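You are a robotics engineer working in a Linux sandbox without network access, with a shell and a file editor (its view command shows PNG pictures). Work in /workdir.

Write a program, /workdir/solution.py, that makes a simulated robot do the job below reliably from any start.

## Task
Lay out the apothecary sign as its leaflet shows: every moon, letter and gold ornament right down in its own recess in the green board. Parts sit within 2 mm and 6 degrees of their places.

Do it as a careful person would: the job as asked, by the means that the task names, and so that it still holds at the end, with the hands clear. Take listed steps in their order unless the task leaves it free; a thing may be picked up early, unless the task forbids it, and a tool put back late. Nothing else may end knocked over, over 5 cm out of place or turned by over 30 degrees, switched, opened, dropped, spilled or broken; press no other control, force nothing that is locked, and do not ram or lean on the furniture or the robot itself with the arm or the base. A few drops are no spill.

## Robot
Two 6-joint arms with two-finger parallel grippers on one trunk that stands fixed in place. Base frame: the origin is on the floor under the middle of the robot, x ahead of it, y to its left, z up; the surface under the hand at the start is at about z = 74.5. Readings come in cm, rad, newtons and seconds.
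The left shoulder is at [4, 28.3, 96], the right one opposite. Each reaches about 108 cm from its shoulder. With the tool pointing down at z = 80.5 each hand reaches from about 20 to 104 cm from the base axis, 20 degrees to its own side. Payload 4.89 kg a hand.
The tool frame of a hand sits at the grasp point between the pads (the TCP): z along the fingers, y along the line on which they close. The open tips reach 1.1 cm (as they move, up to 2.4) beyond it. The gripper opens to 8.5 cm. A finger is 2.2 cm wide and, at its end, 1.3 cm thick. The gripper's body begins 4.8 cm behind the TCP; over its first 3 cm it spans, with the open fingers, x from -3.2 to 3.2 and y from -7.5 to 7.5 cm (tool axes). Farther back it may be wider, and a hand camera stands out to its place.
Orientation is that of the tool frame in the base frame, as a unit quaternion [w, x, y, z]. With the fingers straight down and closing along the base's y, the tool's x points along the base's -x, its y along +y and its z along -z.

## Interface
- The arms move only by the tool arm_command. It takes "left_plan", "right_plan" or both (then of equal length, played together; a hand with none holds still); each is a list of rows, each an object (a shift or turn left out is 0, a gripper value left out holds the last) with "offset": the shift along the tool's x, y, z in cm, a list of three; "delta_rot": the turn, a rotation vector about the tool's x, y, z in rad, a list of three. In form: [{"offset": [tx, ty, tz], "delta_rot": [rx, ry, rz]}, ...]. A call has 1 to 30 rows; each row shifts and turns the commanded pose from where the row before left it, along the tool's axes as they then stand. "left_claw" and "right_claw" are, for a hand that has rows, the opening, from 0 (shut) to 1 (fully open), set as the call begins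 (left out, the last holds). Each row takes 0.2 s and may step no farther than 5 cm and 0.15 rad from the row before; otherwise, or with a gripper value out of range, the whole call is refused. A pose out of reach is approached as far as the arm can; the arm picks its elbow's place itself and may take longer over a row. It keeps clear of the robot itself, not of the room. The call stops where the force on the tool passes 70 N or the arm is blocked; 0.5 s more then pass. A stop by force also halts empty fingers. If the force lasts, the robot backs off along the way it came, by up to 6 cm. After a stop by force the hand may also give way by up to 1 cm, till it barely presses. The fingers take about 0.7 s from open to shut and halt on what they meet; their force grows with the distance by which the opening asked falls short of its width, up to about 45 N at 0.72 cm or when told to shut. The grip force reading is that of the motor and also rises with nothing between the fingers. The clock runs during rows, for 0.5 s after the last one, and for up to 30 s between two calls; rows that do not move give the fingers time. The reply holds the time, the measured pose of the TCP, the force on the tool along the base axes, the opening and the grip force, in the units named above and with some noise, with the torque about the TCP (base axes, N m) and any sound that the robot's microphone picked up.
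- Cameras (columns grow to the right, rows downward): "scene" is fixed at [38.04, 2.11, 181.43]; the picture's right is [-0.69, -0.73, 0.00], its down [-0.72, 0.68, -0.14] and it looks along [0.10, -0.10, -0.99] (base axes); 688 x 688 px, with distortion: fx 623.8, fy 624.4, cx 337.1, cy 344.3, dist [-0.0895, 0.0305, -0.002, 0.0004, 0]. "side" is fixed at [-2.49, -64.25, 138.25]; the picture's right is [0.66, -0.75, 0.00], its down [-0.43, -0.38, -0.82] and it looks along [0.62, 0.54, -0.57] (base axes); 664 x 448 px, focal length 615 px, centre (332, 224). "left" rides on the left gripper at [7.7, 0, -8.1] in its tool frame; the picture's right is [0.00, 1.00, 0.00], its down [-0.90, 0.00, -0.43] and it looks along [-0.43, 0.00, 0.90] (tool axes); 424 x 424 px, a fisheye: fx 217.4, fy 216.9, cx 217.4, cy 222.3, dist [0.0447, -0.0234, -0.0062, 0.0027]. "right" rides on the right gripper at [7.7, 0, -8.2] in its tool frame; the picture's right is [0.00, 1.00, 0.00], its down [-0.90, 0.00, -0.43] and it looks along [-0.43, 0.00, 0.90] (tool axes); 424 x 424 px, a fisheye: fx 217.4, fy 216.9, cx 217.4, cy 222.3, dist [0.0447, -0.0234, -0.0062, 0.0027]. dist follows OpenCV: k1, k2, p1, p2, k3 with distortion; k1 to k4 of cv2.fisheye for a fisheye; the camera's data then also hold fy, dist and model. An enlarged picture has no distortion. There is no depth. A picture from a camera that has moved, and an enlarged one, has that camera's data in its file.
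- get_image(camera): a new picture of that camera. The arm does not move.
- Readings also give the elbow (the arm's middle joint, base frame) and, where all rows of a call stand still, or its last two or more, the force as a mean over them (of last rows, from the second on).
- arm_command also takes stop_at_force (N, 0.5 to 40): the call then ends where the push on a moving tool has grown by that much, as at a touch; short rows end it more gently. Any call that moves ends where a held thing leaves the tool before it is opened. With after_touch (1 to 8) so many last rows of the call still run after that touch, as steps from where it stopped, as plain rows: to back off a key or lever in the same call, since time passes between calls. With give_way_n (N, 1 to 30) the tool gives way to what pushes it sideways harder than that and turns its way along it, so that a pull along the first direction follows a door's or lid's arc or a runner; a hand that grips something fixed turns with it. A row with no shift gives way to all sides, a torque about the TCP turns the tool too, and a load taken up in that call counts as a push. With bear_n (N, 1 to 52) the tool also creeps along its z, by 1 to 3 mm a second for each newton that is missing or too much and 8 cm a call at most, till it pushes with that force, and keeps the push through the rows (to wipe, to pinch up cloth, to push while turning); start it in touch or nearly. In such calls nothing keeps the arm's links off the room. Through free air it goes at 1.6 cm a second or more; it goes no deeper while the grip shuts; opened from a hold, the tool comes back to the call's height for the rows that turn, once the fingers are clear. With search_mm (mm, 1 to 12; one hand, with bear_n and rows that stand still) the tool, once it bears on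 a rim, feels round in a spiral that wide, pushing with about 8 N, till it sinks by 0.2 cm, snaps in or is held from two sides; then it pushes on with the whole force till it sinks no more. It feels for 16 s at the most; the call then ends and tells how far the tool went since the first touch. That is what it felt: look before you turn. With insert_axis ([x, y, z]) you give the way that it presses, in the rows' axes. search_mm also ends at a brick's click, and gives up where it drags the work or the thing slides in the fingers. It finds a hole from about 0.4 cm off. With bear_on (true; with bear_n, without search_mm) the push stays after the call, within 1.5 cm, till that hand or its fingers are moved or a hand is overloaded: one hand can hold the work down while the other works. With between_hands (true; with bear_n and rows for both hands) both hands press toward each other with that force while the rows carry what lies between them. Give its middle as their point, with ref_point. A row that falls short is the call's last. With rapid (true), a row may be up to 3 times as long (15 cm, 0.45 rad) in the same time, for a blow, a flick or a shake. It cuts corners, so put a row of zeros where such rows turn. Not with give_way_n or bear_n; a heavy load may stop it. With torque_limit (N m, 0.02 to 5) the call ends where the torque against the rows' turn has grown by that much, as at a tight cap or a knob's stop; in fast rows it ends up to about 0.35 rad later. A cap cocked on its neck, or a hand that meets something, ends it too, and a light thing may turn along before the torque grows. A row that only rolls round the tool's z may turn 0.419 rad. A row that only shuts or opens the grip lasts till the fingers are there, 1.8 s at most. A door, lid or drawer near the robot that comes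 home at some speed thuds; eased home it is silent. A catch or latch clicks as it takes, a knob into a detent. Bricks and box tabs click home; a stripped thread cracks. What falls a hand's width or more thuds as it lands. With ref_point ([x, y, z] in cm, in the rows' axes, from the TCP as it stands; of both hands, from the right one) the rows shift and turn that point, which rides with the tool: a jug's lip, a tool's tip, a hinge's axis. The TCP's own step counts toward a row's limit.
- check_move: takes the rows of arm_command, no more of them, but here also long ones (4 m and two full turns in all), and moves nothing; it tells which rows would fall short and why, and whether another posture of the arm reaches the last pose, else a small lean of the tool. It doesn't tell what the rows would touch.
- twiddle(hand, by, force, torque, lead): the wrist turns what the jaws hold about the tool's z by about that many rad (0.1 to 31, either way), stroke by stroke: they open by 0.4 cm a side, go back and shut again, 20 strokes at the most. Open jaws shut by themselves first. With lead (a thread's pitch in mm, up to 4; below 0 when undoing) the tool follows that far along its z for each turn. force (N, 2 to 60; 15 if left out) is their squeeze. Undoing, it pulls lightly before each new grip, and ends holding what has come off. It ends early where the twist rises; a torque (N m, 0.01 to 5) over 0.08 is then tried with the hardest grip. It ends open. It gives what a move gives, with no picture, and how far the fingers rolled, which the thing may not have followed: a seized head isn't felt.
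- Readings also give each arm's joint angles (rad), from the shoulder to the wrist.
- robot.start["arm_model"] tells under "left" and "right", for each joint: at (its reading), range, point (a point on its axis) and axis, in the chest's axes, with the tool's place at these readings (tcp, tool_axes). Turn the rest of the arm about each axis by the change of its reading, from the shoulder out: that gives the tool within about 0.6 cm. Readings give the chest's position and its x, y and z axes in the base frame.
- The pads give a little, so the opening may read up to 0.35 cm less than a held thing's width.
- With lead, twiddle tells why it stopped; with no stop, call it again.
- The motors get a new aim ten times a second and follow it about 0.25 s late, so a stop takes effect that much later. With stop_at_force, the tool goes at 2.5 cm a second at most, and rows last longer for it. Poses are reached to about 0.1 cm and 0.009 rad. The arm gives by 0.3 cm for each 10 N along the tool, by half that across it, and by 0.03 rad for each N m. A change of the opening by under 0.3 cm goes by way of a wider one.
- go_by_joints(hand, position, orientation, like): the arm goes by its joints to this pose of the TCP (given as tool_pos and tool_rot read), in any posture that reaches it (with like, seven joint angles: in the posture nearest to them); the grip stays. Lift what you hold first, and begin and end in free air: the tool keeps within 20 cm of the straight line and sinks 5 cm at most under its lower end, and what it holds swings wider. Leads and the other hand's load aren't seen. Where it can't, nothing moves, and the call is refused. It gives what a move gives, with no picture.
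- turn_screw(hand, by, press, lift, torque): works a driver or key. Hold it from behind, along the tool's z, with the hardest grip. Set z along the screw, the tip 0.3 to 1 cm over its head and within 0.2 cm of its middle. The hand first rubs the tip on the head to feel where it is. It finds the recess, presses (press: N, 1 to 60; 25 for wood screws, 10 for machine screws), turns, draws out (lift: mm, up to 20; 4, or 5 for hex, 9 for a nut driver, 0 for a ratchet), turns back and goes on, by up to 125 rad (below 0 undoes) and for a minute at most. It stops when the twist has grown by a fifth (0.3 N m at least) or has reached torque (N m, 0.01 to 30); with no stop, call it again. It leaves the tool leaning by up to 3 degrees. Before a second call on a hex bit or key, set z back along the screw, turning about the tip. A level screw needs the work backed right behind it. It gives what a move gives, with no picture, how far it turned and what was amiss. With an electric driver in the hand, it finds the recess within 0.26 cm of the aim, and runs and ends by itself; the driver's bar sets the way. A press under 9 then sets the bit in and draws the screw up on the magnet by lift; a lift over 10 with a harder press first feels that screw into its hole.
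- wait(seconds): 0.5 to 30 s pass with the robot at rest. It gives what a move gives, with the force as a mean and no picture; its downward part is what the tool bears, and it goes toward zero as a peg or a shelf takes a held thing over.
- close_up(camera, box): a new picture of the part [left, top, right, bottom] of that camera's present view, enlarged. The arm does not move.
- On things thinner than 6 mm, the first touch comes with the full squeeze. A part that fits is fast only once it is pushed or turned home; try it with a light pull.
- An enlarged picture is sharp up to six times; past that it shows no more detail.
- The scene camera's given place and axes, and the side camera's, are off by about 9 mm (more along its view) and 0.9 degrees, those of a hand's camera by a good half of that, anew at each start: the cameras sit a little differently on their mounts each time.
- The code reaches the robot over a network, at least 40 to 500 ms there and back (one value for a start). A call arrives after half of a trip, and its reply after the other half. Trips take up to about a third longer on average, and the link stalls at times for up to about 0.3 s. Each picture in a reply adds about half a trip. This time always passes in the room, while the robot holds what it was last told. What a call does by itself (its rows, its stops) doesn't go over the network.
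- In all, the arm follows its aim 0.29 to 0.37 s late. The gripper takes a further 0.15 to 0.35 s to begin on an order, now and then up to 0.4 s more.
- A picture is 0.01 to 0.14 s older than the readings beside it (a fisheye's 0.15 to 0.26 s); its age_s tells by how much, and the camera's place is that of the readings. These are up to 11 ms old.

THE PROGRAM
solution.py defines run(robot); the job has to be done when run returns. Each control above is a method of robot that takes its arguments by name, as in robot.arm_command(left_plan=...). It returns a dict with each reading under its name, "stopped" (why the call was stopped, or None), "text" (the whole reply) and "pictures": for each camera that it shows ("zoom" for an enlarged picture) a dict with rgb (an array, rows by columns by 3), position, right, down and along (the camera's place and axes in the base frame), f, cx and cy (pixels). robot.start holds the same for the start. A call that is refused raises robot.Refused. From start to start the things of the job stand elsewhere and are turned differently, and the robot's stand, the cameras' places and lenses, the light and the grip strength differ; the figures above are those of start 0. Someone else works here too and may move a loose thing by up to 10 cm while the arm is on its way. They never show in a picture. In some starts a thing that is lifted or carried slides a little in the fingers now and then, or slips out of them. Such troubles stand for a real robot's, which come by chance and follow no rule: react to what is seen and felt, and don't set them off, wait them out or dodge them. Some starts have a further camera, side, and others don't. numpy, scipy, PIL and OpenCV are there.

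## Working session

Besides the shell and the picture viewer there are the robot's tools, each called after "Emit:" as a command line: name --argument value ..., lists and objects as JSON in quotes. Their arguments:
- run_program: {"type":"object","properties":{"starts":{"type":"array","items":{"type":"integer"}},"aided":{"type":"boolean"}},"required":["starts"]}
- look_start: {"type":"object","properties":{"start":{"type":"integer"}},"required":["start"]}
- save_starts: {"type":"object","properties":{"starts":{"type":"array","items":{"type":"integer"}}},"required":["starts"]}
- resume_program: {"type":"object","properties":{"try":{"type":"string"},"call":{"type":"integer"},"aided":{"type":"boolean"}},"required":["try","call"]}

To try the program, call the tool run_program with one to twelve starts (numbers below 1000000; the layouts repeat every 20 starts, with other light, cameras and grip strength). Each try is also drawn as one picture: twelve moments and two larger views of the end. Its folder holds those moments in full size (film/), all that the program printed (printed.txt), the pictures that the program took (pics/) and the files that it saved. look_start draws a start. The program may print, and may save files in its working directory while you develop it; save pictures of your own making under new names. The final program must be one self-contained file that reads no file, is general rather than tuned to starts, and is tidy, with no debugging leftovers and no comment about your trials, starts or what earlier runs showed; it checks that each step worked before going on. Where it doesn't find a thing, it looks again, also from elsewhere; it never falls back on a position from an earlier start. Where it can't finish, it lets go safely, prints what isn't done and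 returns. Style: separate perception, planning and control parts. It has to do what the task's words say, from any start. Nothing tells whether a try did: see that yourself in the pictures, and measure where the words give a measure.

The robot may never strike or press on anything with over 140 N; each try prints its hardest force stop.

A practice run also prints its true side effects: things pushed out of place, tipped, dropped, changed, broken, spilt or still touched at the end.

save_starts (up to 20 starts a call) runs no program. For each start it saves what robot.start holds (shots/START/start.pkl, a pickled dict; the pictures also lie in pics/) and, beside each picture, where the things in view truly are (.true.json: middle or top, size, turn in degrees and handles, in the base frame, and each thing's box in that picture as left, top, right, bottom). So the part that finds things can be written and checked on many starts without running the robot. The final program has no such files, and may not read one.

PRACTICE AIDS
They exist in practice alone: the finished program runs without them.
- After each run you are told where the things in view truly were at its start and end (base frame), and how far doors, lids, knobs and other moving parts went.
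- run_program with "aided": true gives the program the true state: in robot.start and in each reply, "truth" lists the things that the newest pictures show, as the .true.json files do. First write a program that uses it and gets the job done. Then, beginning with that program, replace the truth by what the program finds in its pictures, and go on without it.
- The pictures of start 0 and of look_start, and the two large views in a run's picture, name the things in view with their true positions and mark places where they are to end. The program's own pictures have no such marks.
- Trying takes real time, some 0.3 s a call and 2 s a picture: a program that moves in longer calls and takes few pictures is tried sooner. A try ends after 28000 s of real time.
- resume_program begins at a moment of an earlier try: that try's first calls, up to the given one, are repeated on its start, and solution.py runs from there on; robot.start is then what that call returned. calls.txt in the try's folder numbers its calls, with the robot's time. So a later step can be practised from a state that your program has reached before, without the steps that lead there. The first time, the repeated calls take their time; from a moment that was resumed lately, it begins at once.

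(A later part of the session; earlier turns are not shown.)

```bash
cd /workdir && cat src/40_plan.py
```

```text
# ======================================================================================
# Planning. A hand's frame is at its grasp point, with z up the fingers, y along the line
# on which they close, and the camera on the side of -x.
# ======================================================================================

SHOULDERS = {"left": np.array([4, 28.3]), "right": np.array([4, -28.3])}
REACH = 92  # of a wrist, from the middle of its range
RANGE_MIDDLES = {"left": np.array([4, 42, 94]), "right": np.array([4, -42, 94])}
WRIST, WRIST_OFFSET = np.array([0, 0, 24]), 10  # its place, and its distance from the joint before
TWIST_LIMIT = 2.8  # of a hand's yaw from the direction of its arm
LEAN_LIMIT = 1.23
FULL_OPENING = 8.5
PAD_WIDTH, FINGER_THICKNESS = 2.2, 1.3
APPROACH_GAP = 0.4  # the least by which the fingers open wider than a part to take it
RELEASE_GAP = 0.32  # and by how much to leave it in its recess
SET_DOWN_GAP = 0.8  # or on the table
LOOK_HEIGHT = 10.0  # of the grasp point over the table, to look and to travel empty
SEARCH_HEIGHT = 24.0  # to look widely
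CARRY_HEIGHT = 2.9  # of a carried part's underside over the table
SET_ASIDE_COST = 4.0
SLIGHT_TILT = 0.17  # up to which a part is handled as a level one
# Height of the fingertips over a part's underside, how deep they take it into its recess,
# the hand's lean and the cost. Held high, it lets the fingertips' taper pass a close
# neighbour; a leaning hand gets it away from the leaflet, but only to set it aside.
LEVEL_STYLES = ((0.55, 0.38, 0, 0), (0.78, 0.25, 0, 1), (0.6, 0, 0.3, 0.5), (0.6, 0, -0.3, 0.5))
RIGHTING_STYLES = tuple((0.5 + 0.6 * abs(lean), 0, lean, 0)
                        for lean in (0, 0.3, -0.3, 0.6, -0.6, 0.95, -0.95))


@dataclass
class Table:
    """What is known of the things on the table."""
    board: np.ndarray
    leaflet: np.ndarray = None
    loose: list = field(default_factory=list)
    filled: list = field(default_factory=list)
    brushed: set = field(default_factory=set)
    extent: np.ndarray = None  # a polygon that is surely on the table

    @property
    def height(self):
        return self.board[2, 3] - BOARD_THICKNESS

    @property
    def empty(self):
        return [seat for seat in SEATS if seat not in self.filled]

    @property
    def parts(self):
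        return self.loose + [Part(seat.shape, self.board @ seat.pose) for seat in self.filled]

    def over_board(self, points, by=0):
        """Which of these points lie over the board, this far inside its outline."""
        return distance_to(BOARD_OUTLINE, carry(inverse(self.board), points)[:, :2]) < -by

    def on_board(self, part):
        return self.over_board(part.outline(), 0.2).any()

    def support(self, part):
        """The height of the table or of the board's top if a part lies level on it, else None."""
        z = self.board[2, 3] if self.on_board(part) else self.height
        leans = tilt_of(part.pose) > 0.07 or any(
            other.shape is not part.shape and part.overlaps(other) for other in self.loose)
        return z if abs(part.pose[2, 3] - z) < 0.17 and not leans else None

    def lies_flat(self, part):
        """Whether a part rests on the table itself."""
        return self.support(part) == self.height

    def stance(self, part):
        """The pose by which to take a part, without a tilt too slight to be sure of."""
        if tilt_of(part.pose) > SLIGHT_TILT:
            return part.pose
        return levelled(part.pose, self.support(part))

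    def protrusion(self, seat, part):
        """By how much a part, as seen, stands too high in this seat; endless if not in it."""
        miss = inverse(self.board @ seat.pose) @ part.pose
        laps = 2 * np.pi / part.shape.period if part.shape.period else 0
        if (part.shape is not seat.shape or apart(miss, np.eye(4)) > 0.4 or abs(miss[2, 3]) > 0.5
                or abs(wrap(laps * yaw_of(miss))) > 0.15 * laps or tilt_of(miss) > 0.4):
            return np.inf
        return carry(miss, part.shape.outline)[:, 2].max()

    def unexplained(self, readings, part):
        """Those readings of a part that cannot be of another known one, nor in the ground."""
        def above_ground(points):
            floor = self.height + (BOARD_THICKNESS - RECESS_DEPTH) * self.over_board(points, 0.3)
            return (points[:, 2] > floor - 0.35).all()

        return [seen for seen in readings if above_ground(carry(seen.pose, skin(seen.shape)[0]))
                and not any(other.holds(carry(seen.pose, seen.shape.centre))
                            for other in self.parts if other is not part)]

    def recognise(self, part, views, spot):
        """The best reading, if any, of a part in any posture near a spot."""
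        shape = part.shape
        readings = self.unexplained(find_tumbled(views, shape, spot), part)
        if not shape.gold and not sort_out(readings, [shape], 0.7):
            others = [other for other in self.parts if other is not part]
            readings += self.unexplained(find_pale(views, shape, spot, others), part)
        return sort_out(readings, [shape], 0.35 if shape.gold else 0.58)

    def note_fingers(self, pose, opening):
        """Keep in mind the seated parts that fingers at this pose may have brushed."""
        self.brushed.update(seat for seat in self.filled if clearance(
            pose, opening, Part(seat.shape, self.board @ seat.pose).brim()) < 0.2)

    def note(self, sightings):
        """Take sightings of parts on the table into what is known; gives the known parts."""
        wanted, noted = [seat.shape for seat in self.empty], []
        for seen in sort_out([part for part in sightings if self.lies_flat(part)], wanted, 0.72):
            twins = [part for part in self.loose if part.shape is seen.shape]
            known = min((part for part in twins if part not in noted), default=None,
                        key=lambda part: apart(part.pose, seen.pose))
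            if known is None or (apart(known.pose, seen.pose) > 12
                                 and len(twins) < wanted.count(seen.shape)):
                self.loose.append(known := seen)
            known.adopt(seen)
            noted.append(known)
        return noted

    def leaflet_points(self):
        if self.leaflet is None:
            return np.zeros((0, 3))
        face = np.meshgrid(np.linspace(-0.5, 0.5, 43) * LEAFLET_WIDTH,
                           np.linspace(0, LEAFLET_HEIGHT, 30))
        return carry(self.leaflet @ LEAFLET_FACE, np.stack(face, -1).reshape(-1, 2))

    def low_points(self, without):
        """Points on the top edges of the board and of all parts but one."""
        points = [part.brim() for part in self.parts if part is not without]
        points.append(carry(self.board, trace_loops([BOARD_OUTLINE], 0.25)[0]))
        points.append(carry(self.board, at_height(trace_loops(BEADING, 0.25)[0], BEADING_HEIGHT)))
        return np.concatenate(points)

    def ground_points(self, spot, half):
        """Points on the table and on the board's top, in a square about a pose."""
        marks = np.arange(-half, half, 0.5)
        grid = np.stack(np.meshgrid(marks, marks), -1).reshape(-1, 2) + spot[:2, 3]
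        return np.c_[grid, self.height + BOARD_THICKNESS * self.over_board(grid)]


def tip_depth(opening):
    """How far the fingertips reach past the grasp point; they swing on a linkage."""
    return np.sqrt(5.715 ** 2 - (opening / 2 - 0.49) ** 2) - 3.27


def hand_blocks(opening, load):
    """The hand as blocks that rise without end: x from, x to, |y| from, |y| to, lowest z."""
    pad, half, tip = PAD_WIDTH / 2, opening / 2, -tip_depth(opening)
    blocks = [[-pad, pad, half, half + 1.1, tip],  # fingertips
              [-pad, pad, half, half + FINGER_THICKNESS, tip + 0.3],  # fingers
              [-1.9, 1.9, half, half + 4, tip + 3],  # linkage
              [-3.2, 3.2, 0, min(half + 5, 7.5), 4.8],  # body
              [-10.5, 0, 0, 3, 6],  # camera
              [-6, 6, 0, 6, 12]]  # wrist
    return np.array(blocks + [[-load, load, 0, load, tip - 1]] * (load > 0))


def hand_corners(opening):
    blocks = [*hand_blocks(opening, 0), [-11.5, 11.5, 0, 11.5, WRIST[2]]]  # with the arm's end
    return np.array([(x, side * y, z) for x0, x1, _, y, z in blocks
                     for x in (x0, x1) for side in (1, -1)])


def clearance(pose, opening, points, load=0):
    """The least level gap between these points and the hand, as it comes down to this pose
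    with a load of this radius."""
    x, y, z = carry(inverse(pose), points).T[:, :, None]
    x0, x1, y0, y1, lowest = hand_blocks(opening, load).T
    dx, dy = np.maximum(x0 - x, x - x1), np.maximum(y0 - abs(y), abs(y) - y1)
    gaps = np.hypot(np.maximum(dx, 0), np.maximum(dy, 0)) + np.minimum(np.maximum(dx, dy), 0)
    return float(gaps[z > lowest - 0.08].min(initial=10))


def bearing(side, pose):
    x, y = pose[:2, 3] - SHOULDERS[side]
    return np.arctan2(y, x)


def twist(side, pose):
    return wrap(yaw_of(pose) - bearing(side, pose))


def stretch(side, pose):
    return float(np.linalg.norm(carry(pose, WRIST) - RANGE_MIDDLES[side]))


def nearer_side(pose):
    return "left" if pose[1, 3] > 0 else "right"


def reaches(side, pose):
    """Whether a hand can take this pose. As it leans outward, the joint before its wrist sinks."""
    inward, _, up = (level(0, 0, 0, -bearing(side, pose @ rigid(WRIST))) @ pose)[:3, 2]
    joint_height = WRIST[2] * up + WRIST_OFFSET * min(inward, 0) / np.hypot(inward, up)
    return (stretch(side, pose) < REACH and abs(twist(side, pose)) < TWIST_LIMIT
            and joint_height > 7.5)


@dataclass(eq=False)
class Grasp:
    pose: np.ndarray  # the hand in the part's frame
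    width: float
    depth: float  # to which the part can be taken into its recess; 0 if not at all
    merit: float


def pad_contact(x, y, middle, half):
    """Where two pads of this half width touch an outline: the lower and upper y, the lever
    with which they resist a turn of the part, and the x at which they bear."""
    between = abs(x - middle) < half
    x, y = x[between], y[between]
    lower, upper = x[y < y.min() + 0.025], x[y > y.max() - 0.025]
    lever = min(lower.max() - upper.min(), upper.max() - lower.min())
    bearing_at = (max(lower.min(), upper.min()) + min(lower.max(), upper.max())) / 2
    return y.min(), y.max(), lever, bearing_at


@lru_cache(None)
def grasps_of(shape, styles=LEVEL_STYLES):
    """The grasps by a part's edges in which it stays as it lay, also if the aim is a little off."""
    points = trace_loops([shape.outline], 0.02)[0]
    grasps = []
    for yaw in np.radians(np.arange(0, 180, 2 if shape.period else 10)):
        back = level(0, 0, 0, -yaw)
        x, y, _ = carry(back, points).T
        balance = carry(back, shape.centre)[0]
        for middle in 0.15 * (np.round(balance / 0.15) + np.arange(-8, 9)):
            narrow, true, wide = (pad_contact(x, y, middle, PAD_WIDTH / 2 + error)
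                                  for error in (-0.2, 0, 0.2))
            low, high, _, bearing_at = true
            slope = (wide[1] - wide[0] - narrow[1] + narrow[0]) / 0.4
            merit = (min(narrow[2], wide[2], 0.9) - 0.5 * slope
                     - 0.25 * abs(bearing_at - balance) - 0.15 * abs(middle - bearing_at))
            if merit < -0.15 or high - low > 7:
                continue
            for (tips, depth, lean, cost), flip in product(styles, (0, np.pi)):
                pose = (inverse(back) @ level(middle, (low + high) / 2, tips, flip)
                        @ rigid((-0.7 * lean * abs(lean), 0, 0), (0, lean, 0))
                        @ rigid((0, 0, tip_depth(high - low))))
                grasps.append(Grasp(pose, high - low, depth if merit > 0.15 else 0, merit - cost))
    return sorted(grasps, key=lambda grasp: -grasp.merit)


def pinches_of(part):
    """The grasps from about above across the two faces of a part that stands on its side,
    rated by how much of the faces the pads cover."""
    shape, up, step = part.shape, part.pose[2, :3], 0.1
    width, face = (shape.height + shape.top) / 2, face_points(shape, step)
    upright = rigid(shape.centre, (0, 0, np.arctan2(up[1], up[0]))) @ rigid(turn=(0, np.pi / 2, 0))
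    for yaw, pitch in product((np.pi / 2, -np.pi / 2), (0, 0.35, -0.35, 0.7, -0.7)):
        frame = upright @ level(0, 0, 0, yaw) @ rigid(turn=(0, pitch, 0))
        x, _, z = carry(inverse(frame), face).T
        for aside, bite in product((0, 0.7, -0.7, 1.3, -1.3), (0.6, 0.9, 1.3)):
            heights = z[abs(x - aside) < PAD_WIDTH / 2]
            tips = heights.max(initial=0) - bite
            area = np.sum(heights > tips + 0.15) * step ** 2
            if area > 0.4:
                yield Grasp(frame @ rigid((aside, 0, tips + tip_depth(width))), width, 0,
                            0.5 * min(area, 1.2) - 0.1)


def laying(shape, held, opening):
    """The pose in which to set a held part on the plane z = 0: as nearly face up as the hand
    can lean without touching first, and a little deeper than the part can go."""
    toward = level(0, 0, 0, np.arctan2(held[1, 2], held[0, 2]))
    leans = np.linspace(0, min(tilt_of(held), LEAN_LIMIT), 23)
    ups = carry(toward, np.c_[np.sin(leans), 0 * leans, np.cos(leans)])
    part_low = (carry(held, shape.body) @ ups.T).min(0)
    hand_low = (hand_corners(opening + SET_DOWN_GAP) @ ups.T).min(0) - 0.12
    best = np.argmax(leans * (hand_low > part_low - 0.1))
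    pose = rigid(turn=-leans[best] * toward[:3, 1]) @ held
    pose[:3, 3] = 0, 0, pose[2, 3] - min(part_low[best] + 0.3, hand_low[best])
    return level(0, 0, 0, -yaw_of(pose)) @ pose


def overbalance(shape, pose):
    """The angle by which a part, let go in this pose, is past the point of falling face up."""
    uphill = np.arctan2(pose[2, 1], pose[2, 0])
    lever = ((shape.centre[:2] - shape.outline) @ [np.cos(uphill), np.sin(uphill)]).max()
    return np.arctan2(lever, shape.height / 2) - tilt_of(pose)


def righting_grasps(part):
    """The grasps of a part that lies aslant, on its side or face down, rated also by how far
    toward face up they let it be set down. From face down that takes two goes."""
    shape, grasps = part.shape, []
    by_edges = grasps_of(shape, RIGHTING_STYLES)
    from_below = [replace(grasp, pose=shape.mirror @ grasp.pose @ np.diag([1, -1, 1, 1]))
                  for grasp in by_edges]
    for grasp in [*by_edges, *from_below, *pinches_of(part)]:
        lean = tilt_of(part.pose @ grasp.pose)
        if lean < 0.75:
            margin = overbalance(shape, laying(shape, inverse(grasp.pose), grasp.width))
            if margin > -0.75:
                merit = grasp.merit - lean ** 2 + 3 * min(margin - 0.3, 0)
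                grasps.append(replace(grasp, merit=merit))
    return sorted(grasps, key=lambda grasp: -grasp.merit)


class Room:
    """Rates poses of a hand near one spot by the room that is left around it. A leaning hand
    sweeps wider than an upright one; what is not over the floor is left out."""

    def __init__(self, table, spot, without, leaning=False, floor=0):
        def within(points, radius):
            return points[np.linalg.norm(points[:, :2] - spot[:2, 3], axis=1) < radius]

        reach = 14 if leaning else 8
        low = np.concatenate([table.low_points(without), table.ground_points(spot, reach - 2)])
        self.low = within(low[low[:, 2] > floor], reach)
        self.leaflet = within(table.leaflet_points(), 2 * reach)

    def gap(self, pose, opening):
        return min(clearance(pose, opening, self.low), clearance(pose, opening, self.leaflet) - 0.7)

    def cost(self, side, pose, opening):
        gap = self.gap(pose, opening) if reaches(side, pose) else 0
        if gap < 0.03:
            return np.inf
        return (2 * max(0.6 - gap, 0) + 0.1 * max(1.5 - gap, 0) + 0.02 * twist(side, pose) ** 2
                + 0.01 * stretch(side, pose))


@dataclass
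class Plan:
    side: str
    grasp: Grasp
    opening: float  # with which to come down on the part
    place: np.ndarray  # the part's pose in the board's frame; None if it has to be set aside
    score: float


def plan_transfer(table, part, seat, tried):
    """The best way to take a part up and, in the same grasp if there is one, to its seat.
    Grasps like those that have been tried in vain count for less."""
    tumbled = tilt_of(part.pose) > SLIGHT_TILT
    grasps = righting_grasps(part) if tumbled else grasps_of(part.shape)
    at_part = Room(table, part.pose, part, leaning=tumbled)
    at_seat = Room(table, table.board @ seat.pose, part)
    turns = np.arange(0, 2 * np.pi - 0.01, part.shape.period or np.pi / 6)
    places = [seat.pose @ level(0, 0, 0, turn) for turn in turns]
    best = None
    for grasp, side in product(grasps, SHOULDERS):
        if best and grasp.merit - (0 if grasp.depth else SET_ASIDE_COST) < best.score:
            continue
        pose, opening = part.pose @ grasp.pose, grasp.width + APPROACH_GAP
        alike = np.cos([yaw_of(grasp.pose) - yaw_of(other.pose) for other in tried])
        score = grasp.merit - np.sum(0.3 * alike ** 20 + 0.1 * (alike + 1))
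        score -= at_part.cost(side, pose, opening)
        if score <= (best.score if best else -np.inf):
            continue
        released = raised(table.board, RECESS_DEPTH - grasp.depth)
        costs = [at_seat.cost(side, released @ place @ grasp.pose, grasp.width + RELEASE_GAP)
                 if grasp.depth else np.inf for place in places]
        score -= min(*costs, SET_ASIDE_COST)
        if best is None or score > best.score:
            opening += np.clip(at_part.gap(pose, opening) - 0.2, 0, 1.2 if tumbled else 0.6)
            place = places[np.argmin(costs)] if min(costs) < SET_ASIDE_COST else None
            best = Plan(side, grasp, opening, place, score)
    return best


def free_spot(table, part, seat, side, held, opening):
    """A hand's pose in which to set a held part on the open table: if it comes to lie level,
    in reach of the hand nearer to its seat, and turned as far toward that as this hand allows."""
    taken = np.concatenate([table.low_points(part), table.leaflet_points() - [7, 0, 0]])
    (x0, y0), (x1, y1) = table.extent.min(0), table.extent.max(0)
    spots = np.stack(np.meshgrid(np.arange(x0, x1), np.arange(y0, y1)), -1).reshape(-1, 2)
    spots = spots[~table.over_board(spots)]
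    laid = laying(part.shape, held, opening)
    hand = laid @ inverse(held)
    roll = 3 * tilt_of(laid)  # how far it may go as it falls flat
    room = np.minimum(cKDTree(taken[:, :2]).query(spots)[0] - part.shape.radius,
                      -distance_to(table.extent, spots) - 1 - roll).clip(max=2.5 + roll)
    middle = RANGE_MIDDLES[side if roll > 0.3 else nearer_side(table.board @ seat.pose)]
    beyond = np.linalg.norm(spots - middle[:2], axis=1) > REACH - 4
    order = np.argsort(0.04 * np.linalg.norm(spots - part.pose[:2, 3], axis=1) - room + 5 * beyond)
    turns = np.arange(-6, 6) * np.pi / 6
    for spot in spots[order[room[order] > 0.3]]:
        there = Room(table, level(*spot, 0, 0), part, leaning=True, floor=table.height)
        poses = [level(*spot, table.height, yaw_of(table.board) + turn) @ hand for turn in turns]
        costs = np.array([there.cost(side, pose, opening + SET_DOWN_GAP) for pose in poses])
        if costs.min() < 1.2:
            return poses[np.argmin(costs + 0.2 * abs(turns) * (tilt_of(laid) < 0.1))]
    return None


def plan_drag(table, part):
    """A short level shift that takes a part away from what hems it in."""
    body = part.body()
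    footprint = hull_of(body[:, :2])
    points = np.concatenate([table.low_points(part), table.leaflet_points() - [3, 0, 0]])
    points = points[(points[:, 2] > body[:, 2].min() + 0.3)
                    & (np.linalg.norm(points - part.pose[:3, 3], axis=1) < 12), :2]

    def room(shift):
        beyond = max(distance_to(table.extent, part.pose[:2, 3] + shift), 0)
        return distance_to(footprint + shift, points).min(initial=2.5) - beyond

    shift = max(circle(2.5), key=lambda shift: sum(room(shift * step / 4) for step in range(1, 5)))
    return at_height(shift, 0)


def between(side, start, goal, pace):
    """Poses in even steps to the goal, turning the way that keeps the twist within limits."""
    shift = goal[:3, 3] - start[:3, 3]
    turn = twist(side, goal) - twist(side, start) + wrap(bearing(side, goal) - bearing(side, start))
    tilt0, tilt1 = (turn_of(inverse(levelled(pose)) @ pose) for pose in (start, goal))
    angle = abs(turn) + np.linalg.norm(tilt1 - tilt0)
    count = int(np.ceil(max(np.linalg.norm(shift) / pace, angle / 0.14, 1)))
    return [level(*(start[:3, 3] + share * shift), yaw_of(start) + share * turn)
            @ rigid(turn=tilt0 + share * (tilt1 - tilt0))
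            for share in np.arange(1, count + 1) / count]


def route(table, side, start, goal, opening, load):
    """Stops on the way to a goal: straight there, or by a detour in front of the leaflet."""
    points, ways = table.leaflet_points(), []
    for back in (0, 4, 8, 14, 22):
        shift = rigid((-back, 0, 0))
        stops = [shift @ start, shift @ goal, goal] if back else [goal]
        poses = [pose for a, b in zip([start] + stops, stops) for pose in between(side, a, b, 2)]
        gaps = np.array([clearance(pose, opening, points, load) for pose in poses])
        ways.append((np.sum(np.maximum(2.5 - gaps, 0) ** 3) + 0.2 * back, stops))
        if gaps.min() > 2.5:
            break
    return min(ways, key=lambda way: way[0])[1]


def first_clear(table, side, poses, opening, load=0):
    """The first of these poses that is in reach and well clear of the leaflet, else the best."""
    points = table.leaflet_points()
    return max(poses, key=lambda pose: (reaches(side, pose),
                                        min(clearance(pose, opening, points, load), 2)))


def ring_about(table, side, spot):
    """The poses that are free from which to see a spot from above and from several sides."""
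    points = table.leaflet_points()
    poses = [level(*spot[:2, 3], table.height + LOOK_HEIGHT, bearing(side, spot) + turn)
             @ rigid((ahead, 0, 0))
             for turn, ahead in ((-1.6, -9), (-0.8, -9), (0, -9), (0, 5), (0.8, -9), (1.6, -9))]
    return [pose for pose in poses
            if reaches(side, pose) and clearance(pose, FULL_OPENING, points) > 2]


def vantage(table, side, spot, height):
    """A pose from which to look down on a spot, drawn back as far as need be."""
    pose = level(*spot[:2, 3], table.height + height, bearing(side, spot))
    return first_clear(table, side, [pose @ rigid((-back, 0, 0)) for back in range(0, 30, 2)],
                       FULL_OPENING)
```

```bash
cd /workdir && cat src/50_control.py && cat dev/debug.py && cat dev/gather.py
```

```text
# ======================================================================================
# Control
# ======================================================================================

FLIP = rigid(turn=(0, np.pi, 0))  # from a hand's frame to its tool frame, and back
ROWS_PER_CALL = 30
POSE_SCATTER = 0.035  # with which the arm reaches a commanded pose


class Camera:
    def __init__(self, robot, name):
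        self.robot, self.name = robot, name
        self.lens = robot.start["pictures"][name]
        self.error = np.eye(4)

    def whole(self):
        return View(self.robot.get_image(camera=self.name)["pictures"][self.name], self.error)

    def close_up(self, spot, radius, reported=None):
        """An enlarged view of a level disc; the whole view if the disc is out of it."""
        pose = (camera_pose(self.lens) if reported is None else reported) @ self.error
        pixels = to_pixels(self.lens, carry(inverse(pose), spot + at_height(circle(radius), 0)))
        size = np.array(self.lens["rgb"].shape[1::-1])
        low, high = np.clip(pixels.min(0), 0, size), np.clip(pixels.max(0) + 1, 0, size)
        if (high - low).min() < 20:
            return self.whole()
        reply = self.robot.close_up(camera=self.name, box=[int(edge) for edge in (*low, *high)])
        return View(reply["pictures"]["zoom"], self.error)


class Hand:
    """One arm. Rows are relative to the commanded pose, which is followed here as the aim."""

    def __init__(self, robot, side):
        self.robot, self.side, self.reply = robot, side, robot.start
        self.bias = np.zeros(3)  # what the readings lack to agree with the pictures' data
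        self.camera = Camera(robot, side)
        self.mount = inverse(self.pose) @ camera_pose(self.camera.lens)
        self.aim, self.aim_variance = self.pose, 0.2 ** 2

    def reading(self, name):
        return self.reply[f"{self.side}_{name}"]

    @property
    def pose(self):
        w, x, y, z = self.reading("tool_rot")
        turn = Rotation.from_quat([x, y, z, w]).as_rotvec()
        return rigid(self.reading("tool_pos") + self.bias, turn) @ FLIP

    @property
    def opening(self):
        return float(self.reading("gripper_width"))

    @property
    def force(self):
        return np.array(self.reply.get(f"{self.side}_mean force", self.reading("ft_force")))

    def pose_in(self, view):
        """The pose as a picture's data give it, which is finer than the readings."""
        return view.reported @ inverse(self.mount)

    def learn_mount(self, poses, views):
        """Tell the camera's place from the readings' bias, by views at several turns."""
        cameras = [view.reported for view in views]
        terms = np.concatenate([np.c_[camera[:3, :3], -np.eye(3, 2)] for camera in cameras])
        gaps = np.concatenate([pose[:3, 3] - camera[:3, 3] for pose, camera in zip(poses, cameras)])
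        solution = np.linalg.lstsq(terms, gaps, rcond=None)[0]
        turns = [(inverse(camera) @ pose)[:3, :3] for pose, camera in zip(poses, cameras)]
        self.mount = inverse(rigid(solution[:3], Rotation.from_matrix(turns).mean().as_rotvec()))
        self.bias[:2] += solution[3:]
        self.aim = rigid((*solution[3:], 0)) @ self.aim

    def look(self, spot, radius):
        return self.camera.close_up(np.asarray(spot), radius, self.pose @ self.mount)

    def look_past(self, spot, radius, held=np.zeros((0, 3))):
        """A view without what the gripper, and points of a held part in its frame, hide."""
        view = self.look(spot, radius)
        wide = self.opening / 2 + FINGER_THICKNESS + 0.3
        corners = np.array([(-1.4, wide, -2.7), (1.4, wide, -2.7), (-2.2, wide + 3, 1),
                            (-3.5, 7.5, 4.8), (3.5, 7.5, 4.8)])
        hiding = np.concatenate([corners, corners * [1, -1, 1], held])
        view.ignore(carry(self.pose_in(view), hiding))
        return view

    def command(self, rows, opening=None, **options):
        if opening is not None:
            options[f"{self.side}_claw"] = float(np.clip(opening / FULL_OPENING, 0, 1))
        self.reply = self.robot.arm_command(**{f"{self.side}_plan": rows}, **options)
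        return not self.reply["stopped"]

    def follow(self, poses, opening=None, **options):
        """Go through these poses. True if nothing stopped the hand; it is at rest either way."""
        steps = [inverse(a @ FLIP) @ b @ FLIP for a, b in zip([self.aim] + poses, poses)]
        rows = [{"offset": step[:3, 3].tolist(), "delta_rot": turn_of(step).tolist()}
                for step in steps]
        if all(self.command(rows[first:first + ROWS_PER_CALL], opening, **options)
               for first in range(0, len(rows), ROWS_PER_CALL)):
            return True
        self.reply = self.robot.wait(seconds=0.6)
        return False

    def move(self, *stops, pace=4.0, opening=None, **options):
        """Go through free air, coming to rest at each stop. True if the hand got there."""
        poses = []
        for start, stop in zip((self.aim,) + stops, stops):
            poses += between(self.side, start, stop, pace) + [stop] * 2
        free = self.follow(poses, opening, **options)
        miss = inverse(stops[-1]) @ self.pose
        if not free or np.linalg.norm(miss[:3, 3]) > 0.5 or np.linalg.norm(turn_of(miss)) > 0.03:
            self.aim, self.aim_variance = self.pose, 0.1 ** 2
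            return False
        self.aim_variance += (0.002 * apart(self.aim, stops[-1])) ** 2 + 0.01 ** 2
        trust = self.aim_variance / (self.aim_variance + POSE_SCATTER ** 2)
        self.aim = stops[-1] @ rigid(trust * miss[:3, 3], 0.25 * turn_of(miss))
        self.aim_variance *= 1 - trust
        return True

    def advance(self, goal, force, pace):
        """Go straight to a pose nearby, or till something resists. True if nothing did."""
        way = (goal - self.aim)[:3, 3]
        poses = between(self.side, self.aim, goal, pace) + [goal] * 3
        free = self.follow(poses, stop_at_force=force)
        short = 0 if free else (goal - self.pose)[:3, 3] @ way / (way @ way + 1e-9)
        self.aim = rigid(-short * way) @ goal
        return free

    def lower(self, z, force, pace):
        return self.advance(lifted_to(self.aim, z), force, pace)

    def wipe(self, shift, force):
        """Go sideways while pressing down with this force."""
        poses = between(self.side, self.aim, rigid(shift) @ self.aim, 0.25)
        self.follow([self.aim] * 4 + poses, bear_n=force)
        self.aim, self.aim_variance = self.pose, 0.2 ** 2

    def rise(self, z):
        """Go straight up, if the hand is below this height. True if it got there."""
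        return self.aim[2, 3] > z - 0.1 or self.move(lifted_to(self.aim, z), pace=1.5)

    def retreat(self, z):
        """Draw the fingers back along their length, then go up to this height."""
        back = self.aim @ rigid((0, 0, 2.5))
        self.move(back, lifted_to(back, max(z, back[2, 3])), pace=1.5)

    def grip(self, opening):
        self.command([{}] * 6, opening)


# ---------------- development logging ----------------
import time as _time, traceback as _tb
np.set_printoptions(suppress=True, precision=2, linewidth=200)
_LIMIT=1100
def _p(T): return 'None' if T is None else '(%.2f %.2f %.2f y%.1f t%.1f)'%(*T[:3,3],np.degrees(yaw_of(T)),np.degrees(tilt_of(T)))
def _v(a,k=1): return '['+' '.join('%.1f'%(x*k) for x in a)+']'
_n=[0]
def _log(*a): print('[%d]'%_n[0],*a)
def _wrap(owner,name,after,before=None):
    f=owner[name] if isinstance(owner,dict) else getattr(owner,name)
    def g(*a,**k):
        if before: before(*a,**k)
        r=f(*a,**k)
        try: after(r,*a,**k)
        except Exception as e: print('logfail',name,repr(e))
        return r
    if isinstance(owner,dict): owner[name]=g
    else: setattr(owner,name,g)
_G=globals(); _S={}
_wrap(_G,'calibrate',lambda r,*a:_log('calib',r[0][:3,3].round(3),(turn_of(r[0])*57.3).round(2),_p(r[1]),round(r[2],3)))
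_wrap(Job,'calibrate_cameras',lambda r,j:[_log('CAM',k,c.error.round(6).tolist(),m.round(6).tolist()) for k,c,m in [(s,h.camera,h.mount) for s,h in j.hands.items()]+[('scene',j.scene,np.eye(4))]])
_wrap(Hand,'learn_mount',lambda r,h,*a:_log('mount',h.mount[:3,3],h.bias))
_wrap(_G,'find_leaflet',lambda r,*a:_log('leaflet',_p(r)))
_wrap(_G,'find_board',lambda r,*a:_log('find_board',_p(r),'q%.2f'%_S['fit'][0].quality))
_wrap(_G,'free_spot',lambda r,*a:_log('  free_spot',_p(r)))
def _plan(j,p,s,r): _log('PLAN',p.shape.name,_p(p.pose),'%s g%s w%.2f o%.2f m%.2f s%.2f %s'%(r.side,_p(r.grasp.pose),r.grasp.width,r.opening,r.grasp.merit,r.score,'ASIDE' if r.place is None else ''))
_wrap(Job,'drag',lambda r,j,h,p:_log('DRAG',p.shape.name,_p(_S['dr']),'->',_p(p.pose)),lambda j,h,p:_S.update(dr=p.pose))
_wrap(Job,'touch',lambda r,j,h,p:_log('  touch %.1f'%(r*10),_v(h.force)))
_wrap(Hand,'wipe',lambda r,h,*a:_log('  wipe',_p(h.pose),_v(h.force)))
_wrap(_G,'minimize',lambda r,*a,**k:_S.update(part=Part(None,None,-r.fun)))
_wrap(Job,'survey',lambda r,j:_log('SURVEY',len(j.table.loose),[(p.shape.name[-6:],round(p.likeness,2)) for p in j.table.loose if p.likeness<0.8]))
_wrap(Job,'check_hold',lambda r,j:_log('  hold' if r else '  SLID hold',_p(j.hold.pose),'l%.2f'%_S['part'].likeness,'d',_v(j.hold.pose[:2,3]-_S['h'][:2,3],10),'%.1f'%np.degrees(wrap(yaw_of(j.hold.pose)-yaw_of(_S['h']))),'w',j.hold.hand.opening,j.hold.hand.reading('gripper_force')),lambda j:_S.update(h=j.hold.pose.copy()))
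_wrap(Job,'pick',lambda r,j,p,s,pl:r or _log('  PICK FAILED w',j.hands[pl.side].opening),_plan)
_wrap(Job,'convey',lambda r,j,*a:r or _log('  LOST'))
_wrap(Job,'locate',lambda r,j,h,p,v:(r and apart(p.pose,_S['lp'])<.6) or _log('  LOCATE',r,h.side,p.shape.name,_p(_S['lp']),'->',_p(p.pose)),lambda j,h,p,v:_S.update(lp=p.pose))
_wrap(_G,'find_tumbled',lambda r,v,s,spot:_log('  tumbled',s.name,len(v),spot,*['%s %.2f'%(_p(x.pose),x.likeness) for x in sorted(r,key=lambda x:-x.likeness)[:3]]))
_wrap(_G,'find_pale',lambda r,v,s,*a:_log('  pale',*['%s %.2f'%(_p(x.pose),x.likeness) for x in sorted(r,key=lambda x:-x.likeness)[:2]]))
_wrap(Job,'examine',lambda r,j,p,s:_log('  EXAMINE',r,j.nearer_hand(rigid(s)).side,p.shape.name,s,_p(p.pose)),lambda *a:_S.update(tri=[]))
_wrap(_G,'find_changes',lambda r,*a:_log('  changes',*[_v(x[:2]) for x in r]))
_wrap(Job,'measure',lambda r,j,h,p:_log('  measure' if r else '  MEASURE FAILED',h.side,p.shape.name,_p(p.pose),'d',_v((p.pose-_S['m'])[:3,3],10),'l',*['%.2f'%l for l in sorted(_S['tri'])[-2:]]),lambda j,h,p:_S.update(m=p.pose.copy(),tri=[]))
_wrap(_G,'triangulate',lambda r,*a,**k:_S['tri'].append(r.likeness))
_wrap(Job,'put_down',lambda r,j,*a:_log('  PUT DOWN'))
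_wrap(Job,'insert',lambda r,*a:r or _log('  INSERT FAILED'))
_wrap(Job,'accept',lambda r,j,h,s,p:(r or j.table.on_board(p)) and _log('  seated' if r else '  NOT SEATED'))
_wrap(Job,'review',lambda r,j:_log('review',_p(j.table.board),[s.shape.name for s in j.table.empty],' '.join('%.2f/%.1f'%x for x in _S['rev'][-17:])),lambda j:_S.update(rev=[]))
_wrap(_G,'inspect',lambda r,v,s,g,*a,**k:(_S.update(part=r),_S.setdefault('rev',[]).append((r.likeness,10*apart(r.pose,g)))))
_wrap(_G,'align',lambda r,*a:_S.update(fit=(r,a[1])))
_wrap(Job,'sight_recess',lambda r,j,s:_log('  board' if r else '  BOARD GONE',_p(_S['fit'][0].pose),'q%.2f n%d'%(_S['fit'][0].quality,len(_S['fit'][0].points)),'d',_v((_S['fit'][0].pose@s.pose-_S['fit'][1]@s.pose)[:2,3],10)))
_wrap(Hand,'advance',lambda r,h,g,force,pace:(force>6 or (not r and force==4)) and _log('  lower' if r else '  TOUCH',force,_v((h.pose-h.aim)[:2,3],10),'short %.1f'%((h.pose-g)[2,3]*10),_v(h.force)))
_wrap(Hand,'command',lambda r,h,*a,**k:r or 'as much as was asked' in h.reply['stopped'] or _S.update(stop=h.reply['stopped']) or _log('  STOP',h.reply['stopped'][:62],'w',h.opening,_p(h.pose)))
_wrap(Hand,'move',lambda r,h,*s,**k:r or 'left the tool' in _S.pop('stop','') or _log('  MOVE MISSED',_p(s[-1]),_p(h.pose)))
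_wrap(Hand,'grip',lambda r,h,o:max(abs(h.pose[2,3]-_S['gz']),abs(h.pose[2,3]-h.aim[2,3])/2)>0.07 and _log('  GRIP z-aim %.1f -> %.1f'%((_S['gz']-h.aim[2,3])*10,(h.pose[2,3]-h.aim[2,3])*10),'w',h.opening,_v(h.force)),lambda h,o:_S.update(gz=h.pose[2,3]))
class _Over(Exception): pass
class _Counted:
    def __init__(s,r): s._r=r
    def __getattr__(s,k):
        v=getattr(s._r,k)
        if k in('arm_command','close_up','get_image','wait','check_move'):
            def g(**a):
                _n[0]+=1
                if _n[0]>_LIMIT: raise _Over()
                r=v(**a); _S['truth']=r.get('truth') or _S.get('truth'); return r
            return g
        return v
_run=run
def run(robot):
    t=_time.process_time()
    try: _run(_Counted(robot))
    except _Over: print('OVER')
    except Exception: print(_tb.format_exc()[-1200:])
    print('cpu',round(_time.process_time()-t)); print('\n'.join(['.'*99]*22))

# ---- lets parts go over the board while moving, and records the views of how they land
_LIMIT=1000
def _true(shape,near):
    k=shape.name.lower()
    names={'crescent':'crescent moon','thin crescent':'thin crescent moon','thick crescent':'thick crescent moon'}
    c=[x for x in _S.get('truth') or [] if x['name']==names.get(k,k) or x['name']=='sign '+k]
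    return min(c,key=lambda x:np.linalg.norm(np.array(x['centre'][:2])-near)) if c else None
def _fling(j,seat,part,rng):
    t=j.table; part.pose=t.stance(part); plan=plan_transfer(t,part,seat,[])
    if plan is None or not j.pick(part,seat,plan): return None
    h=j.hold; hand=h.hand
    for _ in range(99):
        s=SEATS[rng.integers(3,14)]; xy=(t.board@s.pose)[:2,3]+rng.normal(0,.7,2); a=rng.uniform(0,6.3); d=np.array([np.cos(a),np.sin(a),0])
        goal=h.hand_for(level(*xy,0,rng.uniform(0,6.3)),t.height+CARRY_HEIGHT+.3)@rigid(turn=(rng.normal(0,.2),rng.normal(0,.1),0))
        if reaches(hand.side,goal) and abs(twist(hand.side,goal))<2.2 and clearance(goal,8,t.leaflet_points(),4)>6: break
    if j.convey(rigid(-2.5*d)@goal):
        hand.move(rigid(4*d)@raised(goal,1),pace=1.7,opening=h.grasp.width+.5)
        j.hold=None; hand.retreat(t.height+LOOK_HEIGHT)
    j.park(); j.scene.whole(); x=_true(part.shape,xy)
    return x
def _do(j):
    j.sight_board(); j.calibrate_cameras(); j.survey(); t=j.table
    rng=np.random.default_rng(int(abs(t.board[0,3]*1e4))%99991)
    for i in rng.choice([1,6,11,10],2,replace=False): j.fill(SEATS[i])
    for i,n in CASES:
        seat=SEATS[i]; part=None if seat in t.filled else j.part_for(seat)
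        if part is None or not j.locate(j.nearer_hand(part.pose),part,vantage(t,nearer_side(part.pose),part.pose,LOOK_HEIGHT)): continue
        for k in range(n):
            x=_fling(j,seat,part,rng)
            if x is None: _log('NO FLING'); break
            c=np.array(x['centre'])
            if x['tilt']%180<3 and not part.shape.handed and False: continue
            part.pose=level(*c[:2],t.height,0); ok=j.examine(part,c+[*rng.normal(0,.3,2),0])
            x=_true(part.shape,c[:2]) or x
            good=ok and np.linalg.norm(carry(part.pose,[0,0,.65])-x['centre'])<.5
            _log('SAMPLE',{'shape':part.shape.name,'truth':x,'good':bool(good),'board':t.board.round(4).tolist(),'others':[(p.shape.name,p.pose.round(3).tolist()) for p in t.parts if p is not part]})
            if not good: t.loose.remove(part); break
            tried=[]; k=0
            while part is not None and k<4 and (tilt_of(part.pose)>SLIGHT_TILT or k and not t.lies_flat(part)):
                _loc=Job.locate; Job.locate=lambda *a:True; j.attempt(seat,part,tried); Job.locate=_loc; k+=1
                if not j.locate(j.nearer_hand(part.pose),part,vantage(t,nearer_side(part.pose),part.pose,LOOK_HEIGHT)): _log('GONE'); part=None
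                else: _log('AFTER',k,part.shape.name,t.lies_flat(part),_p(part.pose),_true(part.shape,part.pose[:2,3]))
            if part is None or k==4: break
Job.do=_do
```

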